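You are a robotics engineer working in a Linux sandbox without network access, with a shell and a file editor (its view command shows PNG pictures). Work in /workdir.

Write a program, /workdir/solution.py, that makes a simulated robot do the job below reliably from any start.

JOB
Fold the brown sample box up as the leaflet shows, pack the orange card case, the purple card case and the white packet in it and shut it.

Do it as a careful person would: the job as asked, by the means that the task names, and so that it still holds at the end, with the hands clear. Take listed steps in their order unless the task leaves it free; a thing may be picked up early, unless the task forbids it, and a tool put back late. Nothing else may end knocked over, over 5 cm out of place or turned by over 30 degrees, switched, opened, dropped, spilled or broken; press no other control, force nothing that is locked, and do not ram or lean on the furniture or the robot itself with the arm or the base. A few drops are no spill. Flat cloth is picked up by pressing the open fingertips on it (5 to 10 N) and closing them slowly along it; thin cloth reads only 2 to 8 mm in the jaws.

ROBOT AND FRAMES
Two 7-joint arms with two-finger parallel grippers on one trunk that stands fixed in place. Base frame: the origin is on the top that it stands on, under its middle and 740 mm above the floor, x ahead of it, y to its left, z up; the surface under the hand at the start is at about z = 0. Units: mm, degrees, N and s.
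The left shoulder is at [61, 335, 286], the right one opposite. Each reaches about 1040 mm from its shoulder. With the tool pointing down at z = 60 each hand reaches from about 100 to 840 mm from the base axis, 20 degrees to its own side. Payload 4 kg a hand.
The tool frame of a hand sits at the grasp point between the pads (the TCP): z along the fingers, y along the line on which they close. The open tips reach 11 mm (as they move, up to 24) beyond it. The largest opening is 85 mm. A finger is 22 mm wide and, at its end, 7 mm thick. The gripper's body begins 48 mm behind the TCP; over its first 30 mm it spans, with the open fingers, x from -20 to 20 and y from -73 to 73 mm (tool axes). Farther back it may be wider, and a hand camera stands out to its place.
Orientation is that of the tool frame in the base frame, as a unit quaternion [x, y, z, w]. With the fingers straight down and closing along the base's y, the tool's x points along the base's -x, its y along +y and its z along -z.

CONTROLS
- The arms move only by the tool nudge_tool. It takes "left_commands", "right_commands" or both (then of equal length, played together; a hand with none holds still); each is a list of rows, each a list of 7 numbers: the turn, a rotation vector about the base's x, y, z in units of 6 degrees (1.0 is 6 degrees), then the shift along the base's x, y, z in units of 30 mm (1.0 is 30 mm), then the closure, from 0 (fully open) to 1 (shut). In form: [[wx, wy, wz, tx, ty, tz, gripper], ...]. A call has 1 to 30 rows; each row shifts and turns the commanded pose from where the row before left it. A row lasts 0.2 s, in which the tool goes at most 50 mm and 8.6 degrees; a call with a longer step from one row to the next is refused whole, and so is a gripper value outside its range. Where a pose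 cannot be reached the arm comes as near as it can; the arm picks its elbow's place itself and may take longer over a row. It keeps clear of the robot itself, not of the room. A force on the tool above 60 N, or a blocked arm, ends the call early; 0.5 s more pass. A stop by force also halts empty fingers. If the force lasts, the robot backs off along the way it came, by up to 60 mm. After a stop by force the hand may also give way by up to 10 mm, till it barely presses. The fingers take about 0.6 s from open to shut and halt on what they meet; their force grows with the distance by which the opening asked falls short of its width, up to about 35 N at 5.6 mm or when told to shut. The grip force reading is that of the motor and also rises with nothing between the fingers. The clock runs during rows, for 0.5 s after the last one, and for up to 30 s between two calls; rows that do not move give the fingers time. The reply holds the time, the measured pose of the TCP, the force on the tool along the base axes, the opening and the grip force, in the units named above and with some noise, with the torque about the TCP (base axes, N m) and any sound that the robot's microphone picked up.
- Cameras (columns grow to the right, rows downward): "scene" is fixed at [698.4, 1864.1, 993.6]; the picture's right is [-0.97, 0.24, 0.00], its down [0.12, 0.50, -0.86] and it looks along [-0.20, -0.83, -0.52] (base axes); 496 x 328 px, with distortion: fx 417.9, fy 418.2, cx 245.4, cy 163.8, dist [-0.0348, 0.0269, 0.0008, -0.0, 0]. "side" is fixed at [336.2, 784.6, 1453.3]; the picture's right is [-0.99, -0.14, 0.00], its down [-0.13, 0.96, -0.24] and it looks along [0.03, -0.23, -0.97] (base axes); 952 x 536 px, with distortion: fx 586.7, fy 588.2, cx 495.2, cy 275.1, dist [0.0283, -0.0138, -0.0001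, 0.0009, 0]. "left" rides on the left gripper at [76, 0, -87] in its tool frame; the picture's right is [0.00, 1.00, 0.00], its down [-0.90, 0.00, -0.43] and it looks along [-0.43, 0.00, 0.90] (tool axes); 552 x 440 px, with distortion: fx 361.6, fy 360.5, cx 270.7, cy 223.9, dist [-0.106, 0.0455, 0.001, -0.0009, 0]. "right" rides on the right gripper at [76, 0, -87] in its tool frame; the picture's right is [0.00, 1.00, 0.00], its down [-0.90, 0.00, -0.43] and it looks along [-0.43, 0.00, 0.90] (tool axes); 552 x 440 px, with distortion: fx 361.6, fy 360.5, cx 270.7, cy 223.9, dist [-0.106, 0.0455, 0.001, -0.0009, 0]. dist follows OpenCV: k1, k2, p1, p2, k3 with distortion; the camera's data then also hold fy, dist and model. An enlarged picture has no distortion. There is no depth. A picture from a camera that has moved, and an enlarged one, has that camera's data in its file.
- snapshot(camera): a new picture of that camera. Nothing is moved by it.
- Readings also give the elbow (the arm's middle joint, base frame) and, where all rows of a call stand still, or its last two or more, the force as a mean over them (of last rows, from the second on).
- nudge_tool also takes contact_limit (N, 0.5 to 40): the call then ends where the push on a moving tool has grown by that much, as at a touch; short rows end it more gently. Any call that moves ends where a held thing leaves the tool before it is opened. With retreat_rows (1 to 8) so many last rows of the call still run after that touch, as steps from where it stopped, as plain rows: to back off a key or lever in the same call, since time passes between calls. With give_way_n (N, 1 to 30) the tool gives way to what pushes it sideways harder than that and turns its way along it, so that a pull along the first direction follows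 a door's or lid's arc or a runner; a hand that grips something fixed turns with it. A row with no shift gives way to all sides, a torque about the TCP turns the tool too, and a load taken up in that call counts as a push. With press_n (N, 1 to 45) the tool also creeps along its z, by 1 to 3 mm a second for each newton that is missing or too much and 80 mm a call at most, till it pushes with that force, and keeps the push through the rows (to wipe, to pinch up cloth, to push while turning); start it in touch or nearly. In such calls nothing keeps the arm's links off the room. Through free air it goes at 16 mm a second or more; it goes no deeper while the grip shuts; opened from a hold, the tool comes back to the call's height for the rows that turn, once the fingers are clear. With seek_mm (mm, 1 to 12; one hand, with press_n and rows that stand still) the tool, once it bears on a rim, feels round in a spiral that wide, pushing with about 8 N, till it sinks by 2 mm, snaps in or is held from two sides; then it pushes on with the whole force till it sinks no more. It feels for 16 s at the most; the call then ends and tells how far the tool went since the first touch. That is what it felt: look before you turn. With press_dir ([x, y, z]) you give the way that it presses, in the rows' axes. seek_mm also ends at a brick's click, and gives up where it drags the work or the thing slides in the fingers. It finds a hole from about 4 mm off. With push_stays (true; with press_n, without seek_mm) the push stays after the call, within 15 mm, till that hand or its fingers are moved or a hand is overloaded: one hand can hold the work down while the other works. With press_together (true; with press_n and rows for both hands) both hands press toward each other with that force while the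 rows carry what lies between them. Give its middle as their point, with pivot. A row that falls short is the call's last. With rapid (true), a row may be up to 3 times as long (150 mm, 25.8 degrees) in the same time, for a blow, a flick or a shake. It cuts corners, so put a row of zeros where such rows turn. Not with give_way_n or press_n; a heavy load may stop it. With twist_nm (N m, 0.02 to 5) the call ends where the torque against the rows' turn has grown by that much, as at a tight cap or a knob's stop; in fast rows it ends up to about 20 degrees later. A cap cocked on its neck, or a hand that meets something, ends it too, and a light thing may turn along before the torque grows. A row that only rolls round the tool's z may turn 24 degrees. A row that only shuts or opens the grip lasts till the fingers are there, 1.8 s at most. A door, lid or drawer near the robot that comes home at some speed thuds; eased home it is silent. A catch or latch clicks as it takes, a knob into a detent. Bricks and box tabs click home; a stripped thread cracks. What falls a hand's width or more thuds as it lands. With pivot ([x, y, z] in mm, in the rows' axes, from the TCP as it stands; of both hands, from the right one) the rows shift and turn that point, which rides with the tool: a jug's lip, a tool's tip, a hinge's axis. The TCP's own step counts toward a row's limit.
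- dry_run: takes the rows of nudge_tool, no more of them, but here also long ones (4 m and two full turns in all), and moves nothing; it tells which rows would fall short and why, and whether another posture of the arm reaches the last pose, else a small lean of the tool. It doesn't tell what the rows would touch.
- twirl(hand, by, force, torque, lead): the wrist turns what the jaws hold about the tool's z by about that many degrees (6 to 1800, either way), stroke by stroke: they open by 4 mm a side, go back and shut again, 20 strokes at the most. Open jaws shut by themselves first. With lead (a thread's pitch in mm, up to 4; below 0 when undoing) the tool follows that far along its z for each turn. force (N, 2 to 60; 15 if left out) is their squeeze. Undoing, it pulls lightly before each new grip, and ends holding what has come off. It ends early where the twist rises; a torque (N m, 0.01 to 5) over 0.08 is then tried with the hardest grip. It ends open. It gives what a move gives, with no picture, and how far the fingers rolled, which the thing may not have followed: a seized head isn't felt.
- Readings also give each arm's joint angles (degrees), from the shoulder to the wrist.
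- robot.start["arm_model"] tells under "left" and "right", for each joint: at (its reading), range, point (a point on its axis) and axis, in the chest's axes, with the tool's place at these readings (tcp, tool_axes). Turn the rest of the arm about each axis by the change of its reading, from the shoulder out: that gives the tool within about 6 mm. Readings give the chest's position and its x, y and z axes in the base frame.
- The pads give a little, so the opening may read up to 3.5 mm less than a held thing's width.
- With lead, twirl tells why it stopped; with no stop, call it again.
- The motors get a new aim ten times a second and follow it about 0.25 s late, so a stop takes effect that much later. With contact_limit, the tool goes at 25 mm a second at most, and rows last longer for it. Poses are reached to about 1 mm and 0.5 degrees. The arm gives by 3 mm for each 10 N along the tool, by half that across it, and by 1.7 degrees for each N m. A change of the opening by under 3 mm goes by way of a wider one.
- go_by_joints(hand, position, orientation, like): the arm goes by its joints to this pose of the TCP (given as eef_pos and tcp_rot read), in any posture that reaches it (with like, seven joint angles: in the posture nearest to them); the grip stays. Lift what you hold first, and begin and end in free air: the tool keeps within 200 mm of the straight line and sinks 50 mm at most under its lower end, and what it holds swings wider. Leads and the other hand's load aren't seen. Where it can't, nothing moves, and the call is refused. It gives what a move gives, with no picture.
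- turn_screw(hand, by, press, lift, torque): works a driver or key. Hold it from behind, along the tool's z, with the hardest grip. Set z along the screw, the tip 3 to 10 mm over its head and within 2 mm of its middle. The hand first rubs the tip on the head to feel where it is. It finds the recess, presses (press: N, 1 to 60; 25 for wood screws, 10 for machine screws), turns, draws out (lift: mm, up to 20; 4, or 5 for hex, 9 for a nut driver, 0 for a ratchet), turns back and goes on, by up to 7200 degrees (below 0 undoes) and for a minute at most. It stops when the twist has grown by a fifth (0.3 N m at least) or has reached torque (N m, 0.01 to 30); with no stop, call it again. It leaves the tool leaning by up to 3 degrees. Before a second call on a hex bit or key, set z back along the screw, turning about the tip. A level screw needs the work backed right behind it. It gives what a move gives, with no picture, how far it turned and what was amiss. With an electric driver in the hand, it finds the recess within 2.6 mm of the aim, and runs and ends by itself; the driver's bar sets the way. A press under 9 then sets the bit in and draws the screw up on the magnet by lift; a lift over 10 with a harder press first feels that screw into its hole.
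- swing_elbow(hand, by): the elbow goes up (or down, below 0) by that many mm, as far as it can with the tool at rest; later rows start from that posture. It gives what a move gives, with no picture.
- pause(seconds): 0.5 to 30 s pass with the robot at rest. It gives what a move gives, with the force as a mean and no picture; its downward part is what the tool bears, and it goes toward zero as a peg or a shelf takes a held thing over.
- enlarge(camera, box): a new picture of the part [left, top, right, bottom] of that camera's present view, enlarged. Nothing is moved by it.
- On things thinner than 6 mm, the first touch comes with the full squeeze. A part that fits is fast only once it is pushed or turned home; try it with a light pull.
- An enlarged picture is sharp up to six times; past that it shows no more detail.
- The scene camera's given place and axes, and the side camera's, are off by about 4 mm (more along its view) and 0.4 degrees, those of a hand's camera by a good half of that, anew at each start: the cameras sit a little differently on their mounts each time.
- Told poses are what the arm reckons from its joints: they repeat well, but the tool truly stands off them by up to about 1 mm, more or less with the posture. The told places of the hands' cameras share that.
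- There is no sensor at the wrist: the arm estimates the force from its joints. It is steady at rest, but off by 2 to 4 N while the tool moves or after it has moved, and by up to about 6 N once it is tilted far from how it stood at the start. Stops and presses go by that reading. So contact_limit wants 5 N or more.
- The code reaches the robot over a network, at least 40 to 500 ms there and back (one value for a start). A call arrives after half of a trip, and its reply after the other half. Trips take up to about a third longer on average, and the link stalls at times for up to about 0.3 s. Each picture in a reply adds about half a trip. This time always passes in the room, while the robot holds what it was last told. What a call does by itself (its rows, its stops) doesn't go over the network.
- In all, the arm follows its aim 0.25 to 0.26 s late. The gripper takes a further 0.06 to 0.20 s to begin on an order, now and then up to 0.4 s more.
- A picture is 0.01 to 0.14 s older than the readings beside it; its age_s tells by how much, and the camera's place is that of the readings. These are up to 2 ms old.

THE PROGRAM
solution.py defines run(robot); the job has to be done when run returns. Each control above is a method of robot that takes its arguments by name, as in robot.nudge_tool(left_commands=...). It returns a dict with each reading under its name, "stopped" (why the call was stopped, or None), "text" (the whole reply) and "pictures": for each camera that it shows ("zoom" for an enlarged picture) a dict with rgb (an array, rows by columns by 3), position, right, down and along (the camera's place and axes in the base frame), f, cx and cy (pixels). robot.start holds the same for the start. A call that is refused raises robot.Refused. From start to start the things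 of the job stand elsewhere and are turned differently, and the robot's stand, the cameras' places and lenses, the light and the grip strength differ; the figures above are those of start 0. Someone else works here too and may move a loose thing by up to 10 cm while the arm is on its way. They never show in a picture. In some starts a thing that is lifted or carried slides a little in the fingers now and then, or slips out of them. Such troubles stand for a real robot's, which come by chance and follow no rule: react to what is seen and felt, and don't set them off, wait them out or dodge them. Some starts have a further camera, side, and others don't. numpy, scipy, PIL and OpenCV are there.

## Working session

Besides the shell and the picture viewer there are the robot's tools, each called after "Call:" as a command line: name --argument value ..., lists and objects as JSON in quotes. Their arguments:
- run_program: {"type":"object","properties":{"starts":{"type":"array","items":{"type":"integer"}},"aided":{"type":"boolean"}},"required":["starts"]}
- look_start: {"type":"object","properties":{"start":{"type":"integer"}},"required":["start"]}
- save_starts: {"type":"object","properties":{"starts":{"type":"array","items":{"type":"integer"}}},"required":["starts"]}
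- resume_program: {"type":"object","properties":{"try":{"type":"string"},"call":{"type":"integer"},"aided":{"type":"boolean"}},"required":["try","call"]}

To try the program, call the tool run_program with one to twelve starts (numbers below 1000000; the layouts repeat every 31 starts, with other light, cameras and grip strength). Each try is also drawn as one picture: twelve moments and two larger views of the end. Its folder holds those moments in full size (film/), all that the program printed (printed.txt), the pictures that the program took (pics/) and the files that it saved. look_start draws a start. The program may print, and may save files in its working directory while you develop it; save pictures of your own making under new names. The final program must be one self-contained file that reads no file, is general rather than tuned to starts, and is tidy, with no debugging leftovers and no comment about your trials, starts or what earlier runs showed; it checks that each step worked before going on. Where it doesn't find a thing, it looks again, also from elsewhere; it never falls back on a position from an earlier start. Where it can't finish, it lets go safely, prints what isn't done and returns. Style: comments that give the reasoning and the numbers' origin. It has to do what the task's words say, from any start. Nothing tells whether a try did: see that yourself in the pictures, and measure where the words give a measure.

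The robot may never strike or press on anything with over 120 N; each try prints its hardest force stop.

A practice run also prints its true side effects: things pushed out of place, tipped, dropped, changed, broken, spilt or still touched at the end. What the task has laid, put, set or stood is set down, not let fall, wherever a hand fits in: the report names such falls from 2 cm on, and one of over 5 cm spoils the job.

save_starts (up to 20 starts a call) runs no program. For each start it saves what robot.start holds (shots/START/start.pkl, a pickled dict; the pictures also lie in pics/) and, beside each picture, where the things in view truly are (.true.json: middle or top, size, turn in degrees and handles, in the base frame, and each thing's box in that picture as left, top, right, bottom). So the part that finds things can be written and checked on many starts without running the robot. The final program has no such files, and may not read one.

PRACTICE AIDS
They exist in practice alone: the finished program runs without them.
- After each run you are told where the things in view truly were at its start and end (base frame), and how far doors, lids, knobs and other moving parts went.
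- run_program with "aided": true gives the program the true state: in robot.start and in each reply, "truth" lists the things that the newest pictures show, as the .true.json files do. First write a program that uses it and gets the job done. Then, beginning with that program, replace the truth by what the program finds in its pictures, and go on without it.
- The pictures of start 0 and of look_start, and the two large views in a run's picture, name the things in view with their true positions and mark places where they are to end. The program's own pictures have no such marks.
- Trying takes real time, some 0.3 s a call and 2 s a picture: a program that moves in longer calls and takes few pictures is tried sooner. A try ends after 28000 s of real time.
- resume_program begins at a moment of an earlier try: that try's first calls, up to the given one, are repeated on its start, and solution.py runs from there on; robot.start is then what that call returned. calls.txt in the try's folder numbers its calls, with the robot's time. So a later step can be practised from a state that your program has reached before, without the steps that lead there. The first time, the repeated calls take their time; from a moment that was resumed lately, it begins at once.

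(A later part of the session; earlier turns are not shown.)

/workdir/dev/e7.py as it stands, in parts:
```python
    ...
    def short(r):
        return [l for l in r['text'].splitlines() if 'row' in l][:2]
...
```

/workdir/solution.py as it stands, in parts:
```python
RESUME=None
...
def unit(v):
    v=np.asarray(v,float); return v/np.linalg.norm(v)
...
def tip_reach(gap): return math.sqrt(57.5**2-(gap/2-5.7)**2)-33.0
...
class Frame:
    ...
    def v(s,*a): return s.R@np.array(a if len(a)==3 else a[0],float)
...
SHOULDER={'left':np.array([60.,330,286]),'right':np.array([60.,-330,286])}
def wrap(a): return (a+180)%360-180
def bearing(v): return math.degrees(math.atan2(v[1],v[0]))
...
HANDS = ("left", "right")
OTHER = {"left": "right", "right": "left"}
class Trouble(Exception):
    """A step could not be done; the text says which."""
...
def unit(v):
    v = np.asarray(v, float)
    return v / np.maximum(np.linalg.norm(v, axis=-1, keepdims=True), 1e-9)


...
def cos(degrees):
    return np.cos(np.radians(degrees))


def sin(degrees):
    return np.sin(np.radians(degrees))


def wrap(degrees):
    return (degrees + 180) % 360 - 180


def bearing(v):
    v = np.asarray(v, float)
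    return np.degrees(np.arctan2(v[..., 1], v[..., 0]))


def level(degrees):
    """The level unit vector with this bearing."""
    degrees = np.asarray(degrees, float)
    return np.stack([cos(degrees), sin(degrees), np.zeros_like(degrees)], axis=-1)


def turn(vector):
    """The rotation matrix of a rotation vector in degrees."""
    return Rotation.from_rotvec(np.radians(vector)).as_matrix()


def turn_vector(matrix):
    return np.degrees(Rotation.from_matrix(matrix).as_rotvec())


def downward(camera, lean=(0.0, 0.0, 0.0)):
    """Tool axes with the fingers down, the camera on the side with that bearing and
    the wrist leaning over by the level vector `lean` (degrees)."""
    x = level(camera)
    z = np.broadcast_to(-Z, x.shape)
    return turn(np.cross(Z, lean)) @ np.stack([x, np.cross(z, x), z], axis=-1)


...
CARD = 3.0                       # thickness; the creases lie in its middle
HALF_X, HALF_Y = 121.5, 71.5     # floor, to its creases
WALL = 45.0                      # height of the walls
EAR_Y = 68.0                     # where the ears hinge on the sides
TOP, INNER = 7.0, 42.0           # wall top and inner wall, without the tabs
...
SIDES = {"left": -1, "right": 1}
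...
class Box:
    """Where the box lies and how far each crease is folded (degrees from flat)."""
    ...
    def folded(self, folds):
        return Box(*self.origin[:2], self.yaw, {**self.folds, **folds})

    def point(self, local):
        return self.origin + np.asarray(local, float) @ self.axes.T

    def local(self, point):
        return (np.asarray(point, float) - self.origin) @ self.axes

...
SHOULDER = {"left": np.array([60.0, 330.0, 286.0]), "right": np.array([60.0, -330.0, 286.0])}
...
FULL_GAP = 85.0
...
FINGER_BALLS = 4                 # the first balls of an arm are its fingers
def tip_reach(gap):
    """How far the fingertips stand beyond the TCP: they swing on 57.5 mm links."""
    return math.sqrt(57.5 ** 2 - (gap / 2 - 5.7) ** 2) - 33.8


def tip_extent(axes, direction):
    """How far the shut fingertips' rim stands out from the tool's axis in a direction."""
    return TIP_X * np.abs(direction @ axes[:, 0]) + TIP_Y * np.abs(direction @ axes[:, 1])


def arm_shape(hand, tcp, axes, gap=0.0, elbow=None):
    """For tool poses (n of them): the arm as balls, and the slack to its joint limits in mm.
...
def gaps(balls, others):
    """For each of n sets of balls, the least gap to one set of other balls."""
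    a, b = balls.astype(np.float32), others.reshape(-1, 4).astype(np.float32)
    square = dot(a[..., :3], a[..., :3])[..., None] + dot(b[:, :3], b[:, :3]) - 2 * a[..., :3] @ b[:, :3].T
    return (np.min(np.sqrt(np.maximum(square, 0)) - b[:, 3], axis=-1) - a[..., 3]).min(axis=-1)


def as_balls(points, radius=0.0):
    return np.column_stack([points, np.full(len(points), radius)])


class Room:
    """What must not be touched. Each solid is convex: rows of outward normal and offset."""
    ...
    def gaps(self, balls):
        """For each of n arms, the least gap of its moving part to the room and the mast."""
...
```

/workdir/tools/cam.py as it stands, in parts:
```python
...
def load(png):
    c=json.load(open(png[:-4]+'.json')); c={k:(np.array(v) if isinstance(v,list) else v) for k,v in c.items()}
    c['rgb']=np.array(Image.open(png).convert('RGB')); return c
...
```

```bash
cd /workdir; cat > src/d_hands.py <<'E'

# ---------------------------------------------------------------- moving the hands

# How far the tip yields (mm per N), measured by pressing it on the table and against an edge.
GIVE_ALONG, GIVE_ACROSS = 0.36, 0.74


def yielding(axes, force):
    """How far beyond a contact the tool has to be sent to push on it with this force."""
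    along = axes[:, 2]
    return GIVE_ACROSS * force + (GIVE_ALONG - GIVE_ACROSS) * along * (along @ force)


class Pose:
    """A place of the TCP, the tool's axes and the opening of the jaws."""

    def __init__(self, tcp, axes, gap=0.0):
        self.tcp, self.axes, self.gap = np.array(tcp, float), np.array(axes, float), float(gap)

    @classmethod
    def of_tip(cls, tip, axes, gap=0.0):
        return cls(tip - tip_reach(gap) * axes[:, 2], axes, gap)

    @property
    def tip(self):
        return self.tcp + tip_reach(self.gap) * self.axes[:, 2]

    def shifted(self, shift):
        return Pose(self.tcp + shift, self.axes, self.gap)

    def lifted_to(self, height):
        return self.shifted(max(0.0, height - self.tip[2]) * Z)

    def opened(self, gap):
        return Pose(self.tcp, self.axes, gap)

    def placed(self, box):
        """This pose of the box's frame in the base frame."""
        return Pose(box.point(self.tcp), box.axes @ self.axes, self.gap)


def between(a, b, step=45.0, turning=8.0):
    """Poses that lead straight from a to b (b included), one for each row of 0.2 s."""
    spin = turn_vector(b.axes @ a.axes.T)
    count = max(1, math.ceil(max(np.linalg.norm(b.tcp - a.tcp) / step, np.linalg.norm(spin) / turning) - 1e-6))
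    return [Pose(a.tcp + (b.tcp - a.tcp) * t, turn(spin * t) @ a.axes, a.gap + (b.gap - a.gap) * t)
            for t in np.arange(1, count + 1) / count]


def shape_of(hand, poses):
    return arm_shape(hand, [p.tcp for p in poses], [p.axes for p in poses], max(p.gap for p in poses))


def to_polar(hand, pose):
    """Distance and bearing from the shoulder, height, camera's side and lean. Straight lines
    in these terms go round the arm's base and never roll the wrist through its limit."""
    up = -pose.axes[:, 2]
    lean = unit(up * (1, 1, 0)) * np.degrees(np.arccos(min(1.0, up[2])))
    out = pose.tcp - SHOULDER[hand]
    camera = bearing((turn(np.cross(lean, Z)) @ pose.axes)[:, 0])
    return np.array([math.hypot(*out[:2]), bearing(out), pose.tcp[2], wrap(camera - bearing(out)), *lean[:2]])


def from_polar(hand, polar):
    polar = np.atleast_2d(polar)
    tcp = SHOULDER[hand] * (1, 1, 0) + polar[:, :1] * level(polar[:, 1]) + polar[:, 2:3] * Z
    return tcp, downward(polar[:, 1] + polar[:, 3], np.column_stack([polar[:, 4:], np.zeros(len(polar))]))


def polar_rows(a, b):
    """How many rows a straight line in polar terms takes."""
    d = b - a
    shift = math.hypot(d[0], math.radians(d[1]) * max(a[0], b[0]), d[2])
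    return max(shift / 44, math.hypot(d[1] + d[3], d[4], d[5]) / 8.0, 1e-3)


class Hands:
    """Sends rows to the robot and keeps track of the commanded poses."""

    def __init__(self, robot):
        self.robot = robot
        self.reply = robot.start
        self.aim = {hand: self.measured(hand) for hand in HANDS}

    def measured(self, hand):
        return Pose(self.reply[hand + "_eef_pos"], Rotation.from_quat(self.reply[hand + "_tcp_rot"]).as_matrix(),
                    np.clip(self.reply[hand + "_finger_gap"], 0, FULL_GAP))

    def force(self, hand):
        return np.array(self.reply[hand + "_wrist_force"], float)

    def shape(self, hand):
        """The arm's balls as it stands."""
        pose = self.measured(hand)
        return arm_shape(hand, pose.tcp, pose.axes, pose.gap, np.array(self.reply[hand + "_elbow"], float))[0][0]

    def call(self, name, **arguments):
        reply = getattr(self.robot, name)(**arguments)
        if "left_eef_pos" in reply:
            self.reply = reply
        return reply

    def follow(self, hand, poses, **options):
        """Goes through the poses, a row for each, more where they lie far apart.
        Returns None, or the reason why the hand stopped or fell short."""
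        path = [self.aim[hand]]
        for pose in poses:
            path += between(path[-1], pose, 49.0, 8.5)
        for first in range(0, len(path) - 1, 30):
            part = path[first:first + 31]
            rows = [[*map(float, turn_vector(b.axes @ a.axes.T) / 6), *map(float, (b.tcp - a.tcp) / 30),
                     float(np.clip(1 - b.gap / FULL_GAP, 0, 1))] for a, b in zip(part, part[1:])]
            reply = self.call("nudge_tool", **{hand + "_commands": rows}, **options)
            self.aim[hand] = part[-1]
            if reply["stopped"] or "out of reach" in reply["text"]:
                # The robot then takes the measured pose as the commanded one.
                self.aim[hand] = self.measured(hand).opened(part[-1].gap)
                return reply["stopped"] or "out of reach"
        return None

    def go(self, hand, pose, step=45.0, **options):
        return self.follow(hand, between(self.aim[hand], pose, step), **options)

    def route(self, hand, goal, room, cloud, other=None):
        """Poses that lead to the goal clear of the room, of the other arm and of the balls in
        `cloud`, or None. Tried are the direct way, ways over the top, and random detours."""
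        other = self.shape(OTHER[hand]) if other is None else other
        start = self.aim[hand]
        gap = max(start.gap, goal.gap)
        a, b = to_polar(hand, start), to_polar(hand, goal)

        def freedom(polar):
            balls, slack = arm_shape(hand, *from_polar(hand, polar), gap)
            return np.min([slack + 10, room.gaps(balls), gaps(balls[:, :-4], other),
                           gaps(balls[:, :FINGER_BALLS + 7], cloud)], axis=0)

        def raised(polar, height):
            return np.array([*polar[:2], max(polar[2], height), *polar[3:]])

        ways = [[a, b]] + [[a, raised(a, height), raised(b, height), b] for height in (130, 190, 260, 340, 420)]
        chance = np.random.default_rng(0)
        for _ in range(250):
            height = chance.uniform(110, 450)
            via = raised(a + (b - a) * chance.uniform(-0.1, 1.1, 6), height) + chance.normal(0, (90, 10, 0, 25, 5, 5))
            ways.append([a, raised(a, height * chance.uniform(0.3, 1)), via, raised(b, height * chance.uniform(0.3, 1)), b])
        # A hand that stands close to something must be able to leave, and to arrive.
        leaving, arriving = np.minimum(freedom([a, b]) - 3, 15.0)
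        for way in sorted(ways, key=lambda way: sum(map(polar_rows, way, way[1:]))):
            polar = np.vstack([np.linspace(p, q, math.ceil(polar_rows(p, q)) + 1)[1:]
                               for p, q in zip(way, way[1:]) if np.any(p != q)] or [b])
            rows = np.arange(len(polar))
            needed = np.minimum(15.0, np.minimum(leaving + 2 * rows, arriving + 2 * rows[::-1]))
            if np.all(freedom(polar) >= needed):
                return [Pose(tcp, axes, goal.gap) for tcp, axes in zip(*from_polar(hand, polar))]
        return None

E
cat > src/e_plan.py <<'E'

# ---------------------------------------------------------------- sharing a fold between the hands

HOVER = 75.0                     # height of the fingertips before and after a stroke
AMPLE = 35.0                     # more clearance than this counts for nothing


class Stroke:
    """One fold, in the box's frame: `ways` are the paths that the working hand may take,
    `holds` the points where the other one may pin the box, `stages` the folds on the way."""

    def __init__(self, name, ways, holds, stages, press=30.0):
        self.name, self.ways, self.stages, self.press = name, ways, stages, press
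        self.holds = np.array(holds, float)
        self.keys = [key_poses(way) for way in ways]


def key_poses(way):
    """A few poses that stand for a path when its clearance is reckoned."""
    keys = [way[0]]
    for pose in way:
        if min(np.linalg.norm(pose.tcp - key.tcp) + 150 * np.abs(pose.axes - key.axes).max() for key in keys) > 28:
            keys.append(pose)
    return keys


def pressing_pose(point, axes):
    """The shut fingers touching a level face at this point."""
    return Pose.of_tip(point + tip_extent(axes, Z) * Z, axes)


LEANS = [np.zeros(3)] + [size * level(side) for size in (14, 28, 40) for side in range(0, 360, 45)]


def holding_choices(hand, stroke, box, room, rolls):
    """Every way for this hand to pin the box: poses, balls, freedom and awkwardness."""
    points = box.point(stroke.holds)
    facing = bearing(points.mean(0) - SHOULDER[hand])
    rolls, leans = (np.array(v) for v in zip(*[(roll, lean) for roll in rolls for lean in LEANS]))
    axes = np.tile(downward(facing + rolls, leans @ turn(facing * Z).T), (len(points), 1, 1))
    tips = np.repeat(points, len(rolls), axis=0)
    awkward = np.tile(0.2 * np.linalg.norm(leans, axis=1) + 0.02 * np.abs(rolls), len(points))
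    balls, freedom = arm_shape(hand, tips + 4 * Z - tip_reach(0) * axes[:, :, 2], axes)
    keep = freedom > 0
    tips, axes, balls, freedom, awkward = (v[keep] for v in (tips, axes, balls, freedom, awkward))
    if len(tips):
        freedom = np.minimum(freedom, room.gaps(balls))
        card = np.vstack([box.folded(stage).cloud() for stage in stroke.stages])
        card = card[card[:, 2] > points[0, 2] + 6]
        if len(card):
            freedom = np.minimum(freedom, gaps(balls[:, :FINGER_BALLS + 7], as_balls(card)) + 15)
    return tips, axes, balls, freedom, awkward


class Share:
    """Which hand works along which path, and where the other one presses."""

    def __init__(self, score, worker=None, way=None, hold=None):
        self.score, self.worker, self.way, self.hold = score, worker, way, hold


def share(stroke, box, room, held=None, rolls=(-120, -90, -60, -30, 0, 30, 60, 90, 120), at_least=0.0):
    """The roomiest way to do a stroke. `held` is (hand, pose) of a hold that may be kept."""
    best = Share(at_least)
    for worker in HANDS:
        holder = OTHER[worker]
        paths = []
        for way, keys in zip(stroke.ways, stroke.keys):
            balls, slack = shape_of(worker, [key.placed(box) for key in keys])
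            if slack.min() > at_least:
                camera = wrap(bearing(box.axes @ keys[0].axes[:, 0]) - bearing(box.point(keys[0].tcp) - SHOULDER[worker]))
                paths.append((min(AMPLE, slack.min(), room.gaps(balls).min()), 0.02 * abs(camera), way, balls))
        paths = [path for path in paths if path[0] - path[1] > best.score]
        if not paths:
            continue
        tips, axes, holding, freedom, awkward = holding_choices(holder, stroke, box, room, rolls)
        if held and held[0] == holder and len(tips):
            # A hold that stays keeps the box where it was measured.
            apart = np.linalg.norm(tips - held[1].tip, axis=1) + 100 * np.abs(axes - held[1].axes).max(axis=(1, 2))
            awkward = np.where(apart == apart.min(), awkward - 8 * (apart < 25), awkward)
        for free, cost, way, balls in sorted(paths, key=lambda path: path[1] - path[0]):
            hope = np.minimum(freedom, free) - awkward - cost
            order = np.argsort(-hope)
            for first in range(0, len(order), 40):
                batch = order[first:first + 40]
                if hope[batch[0]] <= best.score:
                    break
                apart = gaps(holding[batch], balls[:, :-4]) + 10
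                scores = np.minimum(hope[batch], apart - awkward[batch] - cost)
                if scores.max() > best.score:
                    i = batch[scores.argmax()]
                    best = Share(scores.max(), worker, way, pressing_pose(tips[i], axes[i]))
    return best

E
cat > src/f_strokes.py <<'E'

# ---------------------------------------------------------------- the folding strokes (box frame)

def facing_pose(point, facing, axes):
    """The upright shut fingers, touching this point with the rim that looks along `facing`."""
    return Pose.of_tip(point - tip_extent(axes, facing) * facing, axes)


def linked(corners):
    """A path through (pose, mm per row) pairs."""
    way = [corners[0][0]]
    for pose, step in corners[1:]:
        way += between(way[-1], pose, step)
    return way


def prising_way(hinge, away, length, push, axes):
    """Raises a panel that lies flat to 45 degrees. No finger gets under it, so the fingertip
    stands on the table, pushes on the cut edge along the panel and lifts it by friction."""
    def at(angle, force):
        radial = cos(angle) * away + sin(angle) * Z
        edge = hinge + length * radial + sin(angle) * away - 0.6 * Z
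        return facing_pose(edge + yielding(axes, -force * radial), -away, axes)

    beside = at(0, 0).shifted(7 * away)
    way = linked([(beside.lifted_to(HOVER), 0), (beside.lifted_to(12), 32), (beside, 5), (beside, 5), (at(0, push), 4)])
    return way + [way[-1]] + [at(angle, push) for angle in range(5, 46, 5)]


def raising_way(hinge, away, length, push, axes, overlap):
    """Goes on from 45 to 90 degrees, the edge riding `overlap` mm up the side of the fingers."""
    way = []
    for angle in range(50, 91, 5):
        done = (angle - 45) / 45
        edge = hinge + length * (cos(angle) * away + sin(angle) * Z) + CARD / 2 * away - overlap * min(1, 1.5 * done) * Z
        radial = cos(angle) * away + sin(angle) * Z
        way.append(facing_pose(edge + yielding(axes, -push * max(0, 1 - 2.5 * done) * radial - 3 * away), -away, axes))
    return way


def overfolding_way(hinge, away, radius, end, force, axes):
    """Presses a standing panel on inward to `end` degrees, then lets it come back."""
    def at(angle, push):
        outward = sin(angle) * away - cos(angle) * Z
        face = hinge + CARD / 2 * (Z + outward) + radius * (cos(angle) * away + sin(angle) * Z)
        return facing_pose(face + yielding(axes, -push * outward), -away, axes)

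    way = [at(angle, force) for angle in np.linspace(98, end, round((end - 90) / 8))]
    way += [way[-1]] * 2 + [at(angle, 0) for angle in np.arange(end - 20, 60, -20)]
    return way + between(way[-1], way[-1].shifted(6 * away).lifted_to(HOVER), 30)


def square_tools(away):
    """Upright tools that meet an edge with a flat face of the fingers."""
    return [downward(bearing(away) + quarter) for quarter in (0, 90, 180, 270)]


def flap_way(hinge, away, length, push, end, axes):
    radius = length - 13
    return (prising_way(hinge, away, length, push, axes) + raising_way(hinge, away, length, push, axes, 13)
            + overfolding_way(hinge, away, radius, end, 3.5, axes))


def side_stroke(side):
    """A crease springs back to 0.63 * (furthest angle - 15 degrees), so the side goes to 137
    and rests at 77. Further in, its ears would be bent outward on the flat walls."""
    s = SIDES[side]
    ways = [flap_way(np.array([s * HALF_X, 0, 0]), s * X, WALL, 15, 137, axes) for axes in square_tools(s * X)]
    holds = [(s * x, y, CARD) for x in (-55, -20, 15) for y in (-25, 0, 25)]
    return Stroke(side + " side", ways, holds, [{side + " side": angle} for angle in (90, 137)])


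def ear_stroke(side, end):
    """The fingers sweep round the ear's upright crease to 150 degrees; it rests at about 85."""
    s, e = SIDES[side], {"front": -1, "back": 1}[end]
    name = f"{side} {end} ear"
    hinge = np.array([s * HALF_X, e * EAR_Y, 8.0])

    def way(axes):
        def at(angle, radius=36):
            along, outward = e * cos(angle) * Y - s * sin(angle) * X, s * cos(angle) * X + e * sin(angle) * Y
            return facing_pose(hinge + radius * along + 0.5 * outward, -outward, axes)
        beside = at(0).shifted(s * 20 * X)
        path = linked([(beside.lifted_to(HOVER), 0), (beside.lifted_to(20), 30), (beside, 8), (at(0), 8)])
        path += [at(angle) for angle in range(10, 151, 10)] + [at(150)] * 2 + [at(angle) for angle in (125, 100, 75, 60)]
        return path + between(path[-1], path[-1].lifted_to(HOVER), 30)

    holds = [(s * x, -e * y, CARD) for x in (-70, -35, 0) for y in (-25, 5, 35)]
    return Stroke(name, [way(downward(camera)) for camera in range(0, 360, 45)], holds, [{name: 90}], press=15)


def front_wall_stroke():
    """Front wall, wall top and inner wall go up as one panel, by the edge between the tabs."""
    length = WALL + TOP + INNER
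    ways = []
    for x in (-30, 0, 30):
        for axes in square_tools(-Y):
            hinge = np.array([x, -HALF_Y, 0])
            way = prising_way(hinge, -Y, length, 11, axes) + raising_way(hinge, -Y, length, 11, axes, 14)
            ways.append(way + [way[-1]] * 2)
    holds = [(x, y, CARD) for x in (-35, 0, 35) for y in (15, 35)]
    return Stroke("front wall", ways, holds, [{"front wall": 90}])

E
cat > src/g_work.py <<'E'

# ---------------------------------------------------------------- doing the folds

class Job:
    def __init__(self, robot):
        self.hands = Hands(robot)
        self.room = Room()
        self.box = None
        self.held = None         # (hand, pose of touch) while a hand pins the box

    def cloud(self):
        return as_balls(self.box.cloud())

    def travel(self, hand, goal):
        way = self.hands.route(hand, goal, self.room, self.cloud())
        if way is None:
            self.make_way(OTHER[hand], hand, goal)
            way = self.hands.route(hand, goal, self.room, self.cloud())
        if way is None:
            raise Trouble(f"no clear way for the {hand} hand")
        stop = self.hands.follow(hand, way)
        if stop:
            raise Trouble(f"the {hand} hand was stopped on its way: {stop}")

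    def make_way(self, hand, mover, goal):
        """Takes this hand to the nearest place from which the other one can get to its goal."""
        if self.held and self.held[0] == hand:
            self.let_go()
        now = to_polar(hand, self.hands.aim[hand])
        places = np.array([(radius, side, height, roll, 0, 0) for radius in (330, 430, 530) for side in range(-120, 121, 15)
                           for height in (150, 280) for roll in (-60, 0, 60)], float)
        tcp, axes = from_polar(hand, places)
        balls, slack = arm_shape(hand, tcp, axes)
        wanted = np.vstack([self.hands.shape(mover), shape_of(mover, [goal])[0][0]])
        apart = gaps(balls[:, :-4], wanted)
        free = np.min([slack, self.room.gaps(balls), apart - 40, gaps(balls[:, :FINGER_BALLS + 7], self.cloud())], axis=0) > 25
        cost = np.array([polar_rows(now, place) for place in places]) - np.minimum(apart, 200) / 30
        for i in sorted(np.flatnonzero(free), key=lambda i: cost[i])[:12]:
            if self.hands.route(mover, goal, self.room, self.cloud(), balls[i]):
                way = self.hands.route(hand, Pose(tcp[i], axes[i], self.hands.aim[hand].gap), self.room, self.cloud())
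                if way and not self.hands.follow(hand, way):
                    return
        raise Trouble(f"no place to take the {hand} hand out of the way")

    def hold(self, hand, touch, force):
        """Pins the box to the table with the shut fingers."""
        kept = (self.held and self.held[0] == hand and np.linalg.norm(self.held[1].tcp - touch.tcp) < 8
                and np.linalg.norm(turn_vector(self.held[1].axes @ touch.axes.T)) < 12)
        way = []
        if kept:
            touch = self.held[1]
        else:
            self.let_go()
            self.travel(hand, touch.lifted_to(HOVER))
            way = between(self.hands.aim[hand], touch.shifted(6 * Z), 30)
        pressed = touch.shifted(yielding(touch.axes, -force * Z))
        stop = self.hands.follow(hand, way + between(way[-1] if way else self.hands.aim[hand], pressed, 4))
        self.held = hand, touch
        if stop:
            raise Trouble(f"the {hand} hand could not pin the box: {stop}")

    def let_go(self):
        if self.held:
            hand, touch = self.held
            self.held = None
            self.hands.follow(hand, linked([(self.hands.aim[hand], 0), (touch.shifted(4 * Z), 6), (touch.lifted_to(HOVER), 35)])[1:])

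    def perform(self, stroke):
        plan = share(stroke, self.box, self.room, self.held)
        if plan.worker is None:
            raise Trouble(f"no room to fold the {stroke.name}")
        self.plan = plan
        way = [pose.placed(self.box) for pose in plan.way]
        self.hold(OTHER[plan.worker], plan.hold, stroke.press)
        self.travel(plan.worker, way[0])
        self.hold(OTHER[plan.worker], plan.hold, stroke.press)
        return self.hands.follow(plan.worker, way[1:])

E
cat > dev/dev.py <<'E'

# ---- development only
import builtins, os, pickle, time
def print(*a):
    with open('log.txt','a') as f: builtins.print(*a,file=f)
SH={'left side':'LS','right side':'RS','left front ear':'LFE','right front ear':'RFE','left back ear':'LBE','right back ear':'RBE','front wall':'FW','wall top':'WT','inner wall':'IW','back wall':'BW','lid':'LID','left lid wing':'LW','right lid wing':'RW','lid flap':'FL'}
NCALL=[0]; JOB=[None]
_call=Hands.call
def call(self,name,**k):
    save_state(); NCALL[0]+=1
    r=_call(self,name,**k)
    for l in r['text'].splitlines():
        if any(w in l for w in('sound','heard','click','thud','short','stopped','leant','out of reach')): print('   TEXT',NCALL[0],l[:200])
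    return r
Hands.call=call
def save_state():
    j=JOB[0]
    if j is None: return
    os.makedirs('state',exist_ok=True)
    def plain(o):
        if isinstance(o,(Pose,Box,Room)) or type(o).__name__ in('Item','Share'): return {'__c':type(o).__name__,**{k:plain(v) for k,v in o.__dict__.items()}}
        if isinstance(o,dict): return {k:plain(v) for k,v in o.items()}
        if isinstance(o,(list,tuple)): return type(o)(plain(v) for v in o)
        return o
    d={k:plain(v) for k,v in j.__dict__.items() if k not in('hands','eyes')}
    pickle.dump((NCALL[0],plain(j.hands.aim),d),open('state/%d.pkl'%NCALL[0],'wb'))
def begin(robot):
    j=Job(robot); JOB[0]=j
    if RESUME:
        def back(o):
            if isinstance(o,dict) and '__c' in o:
                x=object.__new__(globals()[o['__c']]); x.__dict__.update({k:back(v) for k,v in o.items() if k!='__c'}); return x
            if isinstance(o,dict): return {k:back(v) for k,v in o.items()}
            if isinstance(o,(list,tuple)): return type(o)(back(v) for v in o)
            return o
        NCALL[0],aim,d=pickle.loads(RESUME); j.hands.aim=back(aim); j.__dict__.update(back(d))
    return j
def truth(j,cam=None):
    r=j.hands.call('snapshot',camera=cam) if cam else j.hands.reply
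    return {t['name']:t for t in r.get('truth',[])}
def true_box(j,cam=None,old=None):
    T=truth(j,cam); b=T.get('brown sample box')
    if not b: return old
    folds=dict(old.folds) if old else {}
    folds.update({k:T['brown sample box '+k]['now'] for k in SH if 'brown sample box '+k in T})
    B=Box(*b['centre'][:2],b['yaw'],folds); A=[[0,0]];P=[b['centre'][:2]]
    PIV={'left side':(-121.5,0),'right side':(121.5,0),'front wall':(0,-71.5),'back wall':(0,71.5)}
    for k,q in PIV.items():
        if 'brown sample box '+k in T: A.append(q); P.append(T['brown sample box '+k]['pivot'][:2])
    if len(A)>2 and b['tilt']<3:
        A=np.array(A,float);P=np.array(P,float);a=A-A.mean(0);p=P-P.mean(0)
        yaw=math.degrees(math.atan2((a[:,0]*p[:,1]-a[:,1]*p[:,0]).sum(),(a*p).sum()))
        yaw=b['yaw']+np.clip(wrap(yaw-b['yaw']),-.5,.5)
        B=Box(*(P.mean(0)-turn(yaw*Z)[:2,:2]@A.mean(0)),yaw,folds)
    B.tilt=b['tilt']
    return B
def show(j,tag,cam=None,hands=HANDS):
    B=true_box(j,cam); H=j.hands
    o=f"[{NCALL[0]}] {tag} t={H.reply['clock']:.0f}"
    if B:
        o+=f" box {B.origin[:2].round(1).tolist()} y{B.yaw:.1f}"+(f" TILT{B.tilt}" if B.tilt else '')+' '+' '.join(f'{SH[k]}={v:.0f}' for k,v in B.folds.items() if abs(v)>=1.5)
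    F=j.box
    for h in hands:
        m=H.measured(h)
        o+=f" | {h[0]} {F.local(m.tip).round(1).tolist()} f{(H.force(h)@F.axes).round().astype(int).tolist()}"+(f" g{m.gap:.1f}" if m.gap>.5 else '')
    print(o); save_state()
def show_plan(j):
    p=j.plan; q=to_polar(OTHER[p.worker],p.hold)
    print(f"   plan {p.score:.0f} worker {p.worker} cam {bearing(p.way[0].axes[:,0]):.0f} hold {j.box.local(p.hold.tip).round().tolist()} roll {q[3]:.0f} lean {(np.array([*q[4:],0])@j.box.axes)[:2].round().tolist()}")
def raw_start(j):
    for h in HANDS:
        a=to_polar(h,j.hands.aim[h]); b=a.copy(); b[3]=np.clip(b[3],-60,60)
        j.hands.follow(h,[Pose(p,R,0) for p,R in zip(*from_polar(h,np.linspace(a,b,16)))])
E
cat > b.sh <<'E'
#!/bin/bash
# build solution.py from src/, dev/dev.py and one experiment: b.sh exp.py [runprefix call]
cd /workdir
python3 - "$@" <<'P'
import sys,glob
st=None
if len(sys.argv)>2: st=open(glob.glob(f'runs/{sys.argv[2]}*')[0]+f'/state/{sys.argv[3]}.pkl','rb').read()
src=''.join(open(f).read() for f in sorted(glob.glob('src/*.py')))
open('solution.py','w').write(f'RESUME={st!r}\n'+src+open('dev/dev.py').read()+open(sys.argv[1]).read())
P
python3 -m py_compile solution.py
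E
cat > tmp/t1.py <<'E'
import json,time,builtins
exec(open('solution.py').read())
P=json.load(open('tools/poses.json'))
S=[side_stroke('left'),side_stroke('right'),ear_stroke('left','front'),ear_stroke('right','front'),front_wall_stroke(),ear_stroke('left','back'),ear_stroke('right','back')]
for s in range(31):
    B=Box(*P[str(s)]); o=[];t=time.time()
    for k in S:
        p=share(k,B,Room()); o.append(f"{(p.worker or '-')[0]}{p.score:3.0f}"); B=B.folded({k.name:80})
    builtins.print(s,*o,round(time.time()-t,1))
E
cat > dev/e10.py <<'E'
def run(robot):
    j=begin(robot); j.box=true_box(j,'side'); raw_start(j)
    for k in [side_stroke('left'),side_stroke('right'),ear_stroke('left','front'),ear_stroke('right','front'),front_wall_stroke()]:
        r=j.perform(k); show_plan(j); show(j,f'{k.name} {r}','side'); j.box=true_box(j,None,j.box)
E
./b.sh dev/e10.py; python3 tmp/t1.py
```

```text
0 l 32 r 11 -  0 -  0 -  0 l 11 r 25 0.1
1 l 33 -  0 -  0 -  0 -  0 l 10 r 32 0.1
2 l 32 -  0 l 14 -  0 l 15 l  7 r 14 0.1
3 l 31 l 32 l 31 -  0 r 32 l 18 l  8 0.2
4 l 30 r  2 l 35 r 29 r 35 l 24 r 24 0.3
5 l 34 r 14 r 35 r 17 r 32 l 31 l 18 0.3
6 l 32 -  0 l 13 -  0 l 15 l 10 r 15 0.1
7 l  5 r 32 -  0 -  0 -  0 l 32 r 11 0.1
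8 l 32 r 31 l 32 r 29 r 35 l 13 -  0 0.2
9 l 32 r  4 l 35 r 11 l 35 l 29 r 22 0.3
10 r 34 r  8 l 35 r 18 r 32 l 29 -  0 0.2
11 l 29 r  8 l 35 r 29 r 35 l 24 r 32 0.3
12 l 32 -  0 r 29 -  0 r 29 l  5 r 32 0.2
13 r 34 l 20 r 35 r 21 r 32 l 17 l 31 0.2
14 l 25 r 32 -  0 -  0 -  0 l 32 r 25 0.1
15 -  0 r 29 -  0 -  0 -  0 r 10 r 30 0.2
16 l 31 -  0 r 28 -  0 r 27 r  3 r 32 0.2
17 l 34 r  9 l 35 r 23 r 29 l 32 l 16 0.3
18 l 32 -  0 l 35 r 25 l 34 l 21 r 28 0.3
19 l 31 r 32 -  0 r 12 -  0 l 32 l  6 0.1
20 l 34 -  0 l  2 -  0 -  0 l 23 r 32 0.1
21 l 31 r 12 r 32 -  0 r 26 r 17 r 22 0.2
22 l 31 r 12 l 35 r 29 r 35 l 26 r  7 0.3
23 l 29 r 14 l 35 r 29 r 35 l 26 r 14 0.3
24 l 35 r 35 l 35 -  0 r 29 r 31 r 10 0.3
25 l 32 -  0 l 15 -  0 l  8 l 15 r 30 0.1
26 l 34 r 32 r 32 r 12 r 21 l 34 -  0 0.3
27 l 29 -  0 l 12 -  0 l  3 l 21 r  4 0.1
28 l 29 r 29 l 32 r 29 r 35 l 14 -  0 0.2
29 l 32 r 31 l  1 -  0 -  0 l 33 r 32 0.1
30 l 32 -  0 r 32 r 21 r 31 l  1 r 17 0.2
```

Call:
run_program --starts '[26,28]' --aided true

```text
start 26: the program crashed; ended at 33 s after 12 calls; force stops 0; side effects: none; picture: runs/019_start26/film.png
truly, at the start (base frame, mm): brown sample box middle [218.0, 77.0, 2.0], turned 172.0 degrees; orange card case middle [474.0, -4.0, 9.0], turned -36.0 degrees; brown sample box inside top [218.0, 75.0, 3.0], turned 172.0 degrees; purple card case middle [364.0, -264.0, 9.0], turned -152.0 degrees; white packet middle [483.0, -217.0, 10.0], turned -101.0 degrees; brown sample box left front ear middle [374.0, 152.0, 2.0], turned to -0.0 degrees (shut 90.0, open 0.0); brown sample box left side middle [361.0, 56.0, 2.0], turned to 0.0 degrees (shut 90.0, open 0.0); brown sample box left back ear middle [347.0, -36.0, 2.0], turned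 to 0.0 degrees (shut 90.0, open 0.0); brown sample box front wall middle [231.0, 170.0, 2.0], turned to -0.0 degrees (shut 90.0, open 0.0); brown sample box wall top middle [235.0, 196.0, 2.0], turned to -0.0 degrees (shut 90.0, open 0.0); brown sample box inner wall middle [239.0, 221.0, 2.0], turned to -0.0 degrees (shut 90.0, open 0.0); brown sample box left lid wing middle [324.0, -127.0, 2.0], turned to 0.0 degrees (shut 90.0, open 0.0); brown sample box back wall middle [204.0, -16.0, 2.0], turned to -0.0 degrees (shut 90.0, open 0.0); brown sample box lid flap middle [179.0, -188.0, 2.0], turned to 0.0 degrees (shut 90.0, open 0.0); brown sample box lid middle [191.0, -104.0, 2.0], turned to -0.0 degrees (shut 90.0, open 0.0); brown sample box right front ear middle [89.0, 194.0, 2.0], turned to -0.0 degrees (shut 90.0, open 0.0)
truly, at the end (base frame, mm): brown sample box middle [215.0, 78.0, 2.0], turned 171.0 degrees; orange card case middle [474.0, -4.0, 9.0], turned -36.0 degrees; brown sample box inside top [215.0, 76.0, 3.0], turned 171.0 degrees; purple card case middle [364.0, -264.0, 9.0], turned -152.0 degrees; white packet middle [483.0, -217.0, 10.0], turned -101.0 degrees; brown sample box left side middle [344.0, 58.0, 22.0], turned to 65.2 degrees (shut 90.0, open 0.0); brown sample box front wall middle [230.0, 171.0, 2.0], turned to 0.1 degrees (shut 90.0, open 0.0); brown sample box right side middle [72.0, 101.0, 2.0], turned to 0.1 degrees (shut 90.0, open 0.0); brown sample box left front ear middle [359.0, 153.0, 22.0], turned to -0.0 degrees (shut 90.0, open 0.0); brown sample box wall top middle [234.0, 197.0, 2.0], turned to -0.0 degrees (shut 90.0, open 0.0); brown sample box left back ear middle [330.0, -35.0, 22.0], turned to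 0.0 degrees (shut 90.0, open 0.0); brown sample box right front ear middle [88.0, 196.0, 2.0], turned to 0.0 degrees (shut 90.0, open 0.0); brown sample box back wall middle [200.0, -15.0, 2.0], turned to 0.0 degrees (shut 90.0, open 0.0); brown sample box inner wall middle [238.0, 222.0, 2.0], turned to -0.0 degrees (shut 90.0, open 0.0); brown sample box right back ear middle [58.0, 8.0, 2.0], turned to 0.2 degrees (shut 90.0, open 0.0); brown sample box lid middle [186.0, -103.0, 2.0], turned to -0.0 degrees (shut 90.0, open 0.0)
truly, parts that move: brown sample box left front ear turns from 90 (shut) to 0 (open) degrees: -0 at the start, -0 to -0 on the way, -0 at the end; brown sample box left side turns from 90 (shut) to 0 (open) degrees: 0 at the start, 0 to 68.8 on the way, 65.2 at the end; brown sample box left back ear turns from 90 (shut) to 0 (open) degrees: 0 at the start, 0 to 0 on the way, 0 at the end; brown sample box front wall turns from 90 (shut) to 0 (open) degrees: -0 at the start, -0 to 0.1 on the way, 0.1 at the end; brown sample box wall top turns from 90 (shut) to 0 (open) degrees: -0 at the start, -0 to -0 on the way, -0 at the end; brown sample box inner wall turns from 90 (shut) to 0 (open) degrees: -0 at the start, -0 to -0 on the way, -0 at the end; brown sample box left lid wing turns from 90 (shut) to 0 (open) degrees: 0 at the start, 0 to 0 on the way, -0 at the end; brown sample box back wall turns from 90 (shut) to 0 (open) degrees: -0 at the start, -0 to 0.1 on the way, 0 at the end
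Traceback (most recent call last):
  File "solution.py", line 774, in run
    r=j.perform(k); show_plan(j); show(j,f'{k.name} {r}','side'); j.box=true_box(j,None,j.box)
  File "solution.py", line 693, in perform
    self.hold(OTHER[plan.worker], plan.hold, stroke.press)
    ~~~~~~~~~^^^^^^^^^^^^^^^^^^^^^^^^^^^^^^^^^^^^^^^^^^^^^
  File "solution.py", line 673, in hold
    self.travel(hand, touch.lifted_to(HOVER))
    ~~~~~~~~~~~^^^^^^^^^^^^^^^^^^^^^^^^^^^^^^
  File "solution.py", line 642, in travel
    raise Trouble(f"the {hand} hand was stopped on its way: {stop}")
<run_path>.Trouble: the left hand was stopped on its way: out of reach

start 28: the program crashed; ended at 55 s after 21 calls; force stops 1, the hardest at 60 N; side effects: none; picture: runs/019_start28/film.png
truly, at the start (base frame, mm): brown sample box middle [239.0, -81.0, 2.0], turned 117.0 degrees; orange card case middle [469.0, -233.0, 9.0], turned -144.0 degrees; brown sample box inside top [238.0, -82.0, 3.0], turned 117.0 degrees; purple card case middle [360.0, -511.0, 9.0], turned -70.0 degrees; white packet middle [311.0, -341.0, 10.0], turned -132.0 degrees; brown sample box wall top middle [346.0, -26.0, 2.0], turned to -0.0 degrees (shut 90.0, open 0.0); brown sample box inner wall middle [369.0, -15.0, 2.0], turned to -0.0 degrees (shut 90.0, open 0.0); brown sample box front wall middle [323.0, -38.0, 2.0], turned to -0.0 degrees (shut 90.0, open 0.0); brown sample box left front ear middle [391.0, -165.0, 2.0], turned to -0.0 degrees (shut 90.0, open 0.0); brown sample box left side middle [305.0, -209.0, 2.0], turned to 0.0 degrees (shut 90.0, open 0.0); brown sample box right front ear middle [260.0, 91.0, 2.0], turned to -0.0 degrees (shut 90.0, open 0.0); brown sample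 box back wall middle [155.0, -124.0, 2.0], turned to -0.0 degrees (shut 90.0, open 0.0); brown sample box right side middle [174.0, 47.0, 2.0], turned to 0.0 degrees (shut 90.0, open 0.0); brown sample box left back ear middle [221.0, -252.0, 2.0], turned to 0.0 degrees (shut 90.0, open 0.0); brown sample box right back ear middle [90.0, 5.0, 2.0], turned to 0.0 degrees (shut 90.0, open 0.0); brown sample box left lid wing middle [134.0, -285.0, 2.0], turned to 0.0 degrees (shut 90.0, open 0.0)
truly, at the end (base frame, mm): brown sample box middle [241.0, -81.0, 2.0], turned 118.0 degrees; orange card case middle [469.0, -233.0, 9.0], turned -144.0 degrees; brown sample box inside top [239.0, -82.0, 3.0], turned 118.0 degrees; purple card case middle [360.0, -511.0, 9.0], turned -70.0 degrees; white packet middle [311.0, -341.0, 10.0], turned -132.0 degrees; brown sample box back wall middle [157.0, -125.0, 2.0], turned to 0.0 degrees (shut 90.0, open 0.0); brown sample box right side middle [174.0, 46.0, 2.0], turned to 0.1 degrees (shut 90.0, open 0.0); brown sample box front wall middle [324.0, -38.0, 2.0], turned to 0.1 degrees (shut 90.0, open 0.0); brown sample box right back ear middle [91.0, 3.0, 2.0], turned to 0.1 degrees (shut 90.0, open 0.0); brown sample box wall top middle [347.0, -26.0, 2.0], turned to -0.0 degrees (shut 90.0, open 0.0); brown sample box inner wall middle [369.0, -14.0, 2.0], turned to -0.0 degrees (shut 90.0, open 0.0); brown sample box left side middle [303.0, -200.0, 21.0], turned to 57.9 degrees (shut 90.0, open 0.0); brown sample box right front ear middle [259.0, 91.0, 2.0], turned to 0.0 degrees (shut 90.0, open 0.0); brown sample box left front ear middle [388.0, -155.0, 21.0], turned to -0.0 degrees (shut 90.0, open 0.0); brown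 sample box lid middle [78.0, -166.0, 2.0], turned to 0.0 degrees (shut 90.0, open 0.0); brown sample box right lid wing middle [14.0, -49.0, 2.0], turned to 0.0 degrees (shut 90.0, open 0.0)
truly, parts that move: brown sample box wall top turns from 90 (shut) to 0 (open) degrees: -0 at the start, -0 to -0 on the way, -0 at the end; brown sample box inner wall turns from 90 (shut) to 0 (open) degrees: -0 at the start, -0 to -0 on the way, -0 at the end; brown sample box front wall turns from 90 (shut) to 0 (open) degrees: -0 at the start, -0 to 0.1 on the way, 0.1 at the end; brown sample box left front ear turns from 90 (shut) to 0 (open) degrees: -0 at the start, -0 to -0 on the way, -0 at the end; brown sample box left side turns from 90 (shut) to 0 (open) degrees: 0 at the start, 0 to 74.2 on the way, 57.9 at the end; brown sample box right front ear turns from 90 (shut) to 0 (open) degrees: -0 at the start, -0 to -0 on the way, 0 at the end; brown sample box back wall turns from 90 (shut) to 0 (open) degrees: -0 at the start, -0 to 0.3 on the way, 0 at the end; brown sample box right side turns from 90 (shut) to 0 (open) degrees: 0 at the start, 0 to 0.1 on the way, 0.1 at the end
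Traceback (most recent call last):
  File "solution.py", line 774, in run
    r=j.perform(k); show_plan(j); show(j,f'{k.name} {r}','side'); j.box=true_box(j,None,j.box)
  File "solution.py", line 693, in perform
    self.hold(OTHER[plan.worker], plan.hold, stroke.press)
    ~~~~~~~~~^^^^^^^^^^^^^^^^^^^^^^^^^^^^^^^^^^^^^^^^^^^^^
  File "solution.py", line 679, in hold
    raise Trouble(f"the {hand} hand could not pin the box: {stop}")
<run_path>.Trouble: the right hand could not pin the box: stopped in row 4 (right hand): the force on the tool passed its limit at 60 N (the readings are from after the stop) (hand on the other arm); the commanded pose is now the measured one
```

```bash
cd /workdir; cat > l.sh <<'E'
#!/bin/bash
# l.sh [lines] [runprefix]
n=${2:-$(ls /workdir/runs | tail -1 | cut -d_ -f1)}
for d in /workdir/runs/${n}*; do echo "== $(basename $d)"; tail -${1:-60} $d/log.txt 2>/dev/null; tail -8 $d/printed.txt; done
E
./l.sh
```

```text
== 019_start26
   plan 34 worker left cam -180 hold [55.0, -25.0, 3.0] roll -5 lean [0.0, 0.0]
[10] left side None t=28 box [214.2, 78.6] y171.1 LS=65 | l [-147.4, -0.3, 74.7] f[0, -1, 1] | r [56.8, -28.1, 3.0] f[3, 7, 24]
   TEXT 12 left hand out of reach, approached as far as the arm can: row 6 (row 6: the arm would meet the other arm; short by 19.0 mm and 7.0 degrees)
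    self.hold(OTHER[plan.worker], plan.hold, stroke.press)
    ~~~~~~~~~^^^^^^^^^^^^^^^^^^^^^^^^^^^^^^^^^^^^^^^^^^^^^
  File "solution.py", line 673, in hold
    self.travel(hand, touch.lifted_to(HOVER))
    ~~~~~~~~~~~^^^^^^^^^^^^^^^^^^^^^^^^^^^^^^
  File "solution.py", line 642, in travel
    raise Trouble(f"the {hand} hand was stopped on its way: {stop}")
<run_path>.Trouble: the left hand was stopped on its way: out of reach
== 019_start28
   plan 29 worker left cam -180 hold [-15.0, 25.0, 6.0] roll 1 lean [24.0, 14.0]
[10] left side None t=31 box [237.4, -78.0] y117.3 LS=58 | l [-147.4, -0.6, 74.8] f[1, -1, 0] | r [-10.0, 26.0, 3.3] f[1, -2, 28]
   plan 30 worker right cam 0 hold [15.0, -25.0, 5.0] roll -4 lean [-1.0, -14.0]
[18] right side None t=50 box [241.4, -82.6] y117.7 LS=58 | l [9.7, -27.3, 3.4] f[1, 1, 22] | r [148.2, -0.0, 76.2] f[-1, -1, -2]
   TEXT 21 stopped in row 4 (right hand): the force on the tool passed its limit at 60 N (the readings are from after the stop) (hand on the other arm); the commanded pose is now the measured one
  File "solution.py", line 774, in run
    r=j.perform(k); show_plan(j); show(j,f'{k.name} {r}','side'); j.box=true_box(j,None,j.box)
  File "solution.py", line 693, in perform
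    self.hold(OTHER[plan.worker], plan.hold, stroke.press)
    ~~~~~~~~~^^^^^^^^^^^^^^^^^^^^^^^^^^^^^^^^^^^^^^^^^^^^^
  File "solution.py", line 679, in hold
    raise Trouble(f"the {hand} hand could not pin the box: {stop}")
<run_path>.Trouble: the right hand could not pin the box: stopped in row 4 (right hand): the force on the tool passed its limit at 60 N (the readings are from after the stop) (hand on the other arm); the commanded pose is now the measured one
```

```bash
cd /workdir; python3 - <<'P'
import re
s=open('src/d_hands.py').read()
s=s.replace('''    def route(self, hand, goal, room, cloud, other=None):
        """Poses that lead to the goal clear of the room, of the other arm and of the balls in
        `cloud`, or None. Tried are the direct way, ways over the top, and random detours."""
        other = self.shape(OTHER[hand]) if other is None else other
''','''    def route(self, hand, goal, room, cloud, then=(), other=None):
        """Poses that lead to the goal clear of the room, of the other arm and of the balls in
        `cloud`, or None. The other arm must also be clear of the poses that follow `then`.
        Tried are the direct way, ways over the top, and random detours."""
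        other = self.shape(OTHER[hand]) if other is None else other
        if gaps(shape_of(hand, [goal, *then])[0][:, :-4], other).min() < LEAST_APART:
            return None
''')
s=s.replace('''GIVE_ALONG, GIVE_ACROSS = 0.36, 0.74
''','''GIVE_ALONG, GIVE_ACROSS = 0.36, 0.74
LEAST_APART = 0.0                # between the two arms' balls, which are a little oversize
''')
open('src/d_hands.py','w').write(s)
s=open('src/g_work.py').read()
s=s.replace('''    def travel(self, hand, goal):
        way = self.hands.route(hand, goal, self.room, self.cloud())
        if way is None:
            self.make_way(OTHER[hand], hand, goal)
            way = self.hands.route(hand, goal, self.room, self.cloud())''','''    def travel(self, hand, goal, then=()):
        way = self.hands.route(hand, goal, self.room, self.cloud(), then)
        if way is None:
            self.make_way(OTHER[hand], hand, goal, then)
            way = self.hands.route(hand, goal, self.room, self.cloud(), then)''')
s=s.replace("def make_way(self, hand, mover, goal):","def make_way(self, hand, mover, goal, then):")
s=s.replace("wanted = np.vstack([self.hands.shape(mover), shape_of(mover, [goal])[0][0]])","wanted = np.vstack([self.hands.shape(mover), *shape_of(mover, [goal, *then])[0]])")
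s=s.replace("self.room, self.cloud(), balls[i]):","self.room, self.cloud(), then, balls[i]):")
s=s.replace("self.travel(hand, touch.lifted_to(HOVER))","self.travel(hand, touch.lifted_to(HOVER), [touch])")
open('src/g_work.py','w').write(s)
P
cat >> dev/dev.py <<'E'
def trace(j,k,n=3,start=0,cam='side'):
    plan=share(k,j.box,j.room,j.held); j.plan=plan; show_plan(j)
    way=[p.placed(j.box) for p in plan.way]
    j.hold(OTHER[plan.worker],plan.hold,k.press); j.travel(plan.worker,way[0]); j.hold(OTHER[plan.worker],plan.hold,k.press)
    show(j,'ready',cam); way=way[1:]
    if start: j.hands.follow(plan.worker,way[:start]); show(j,str(start),hands=[plan.worker])
    for i in range(start,len(way),n):
        r=j.hands.follow(plan.worker,way[i:i+n]); show(j,f"{i+n} aim {j.box.local(way[i:i+n][-1].tip).round(1).tolist()} {r or ''}",hands=[plan.worker])
E
cat > dev/e11.py <<'E'
def run(robot):
    j=begin(robot); j.box=true_box(j,'side'); raw_start(j)
    trace(j,side_stroke('left'),2,7)
E
./b.sh dev/e11.py; cat runs/011*/log.txt | head -8 | cut -c1-200
```

```text
[4] truth : box [283.0, 50.0, 2.0] y157.0 t0 LS=0 RS=0 LFE=0 RFE=0 LBE=0 RBE=0 FW=0 WT=-0 IW=-0 BW=0 LW=-0
[5] pre t=12 | l p=[60.6, -20.2, 26.1] e=[0.6, -0.2, 11.1] a=0.2 f=[2.9, -1.2, 27.9] g=0.0 | r p=[-170.8, 0.5, 24.5] e=[-9.4, 0.5, 0.9] a=1.0 f=[-13.9, -0.5, -0.1] g=0.0
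[6] 15 14.3 t=13 | r p=[-169.2, 0.6, 34.9] e=[-8.7, 0.6, 0.9] a=0.9 f=[-13.1, -0.9, -2.3] g=0.0
[7] 30 28.5 t=14 | r p=[-165.0, 0.7, 45.0] e=[-7.6, 0.7, 1.4] a=0.8 f=[-11.7, 0.0, 0.1] g=0.0
[8] 45 42.8 t=15 | r p=[-158.7, 0.7, 54.3] e=[-6.5, 0.7, 2.4] a=0.8 f=[-10.4, -0.2, 2.4] g=0.0
rel 16.4
[11] 60 58.3 t=21 | r p=[-158.2, 0.3, 52.6] e=[-6.7, 0.3, 4.2] a=0.5 f=[-8.4, 0.7, 5.6] g=0.0
[12] rel 27.8 t=23 | r p=[-175.4, -0.0, 43.5] e=[0.6, -0.0, 0.1] a=0.2 f=[0.1, -0.3, 0.1] g=0.0
```

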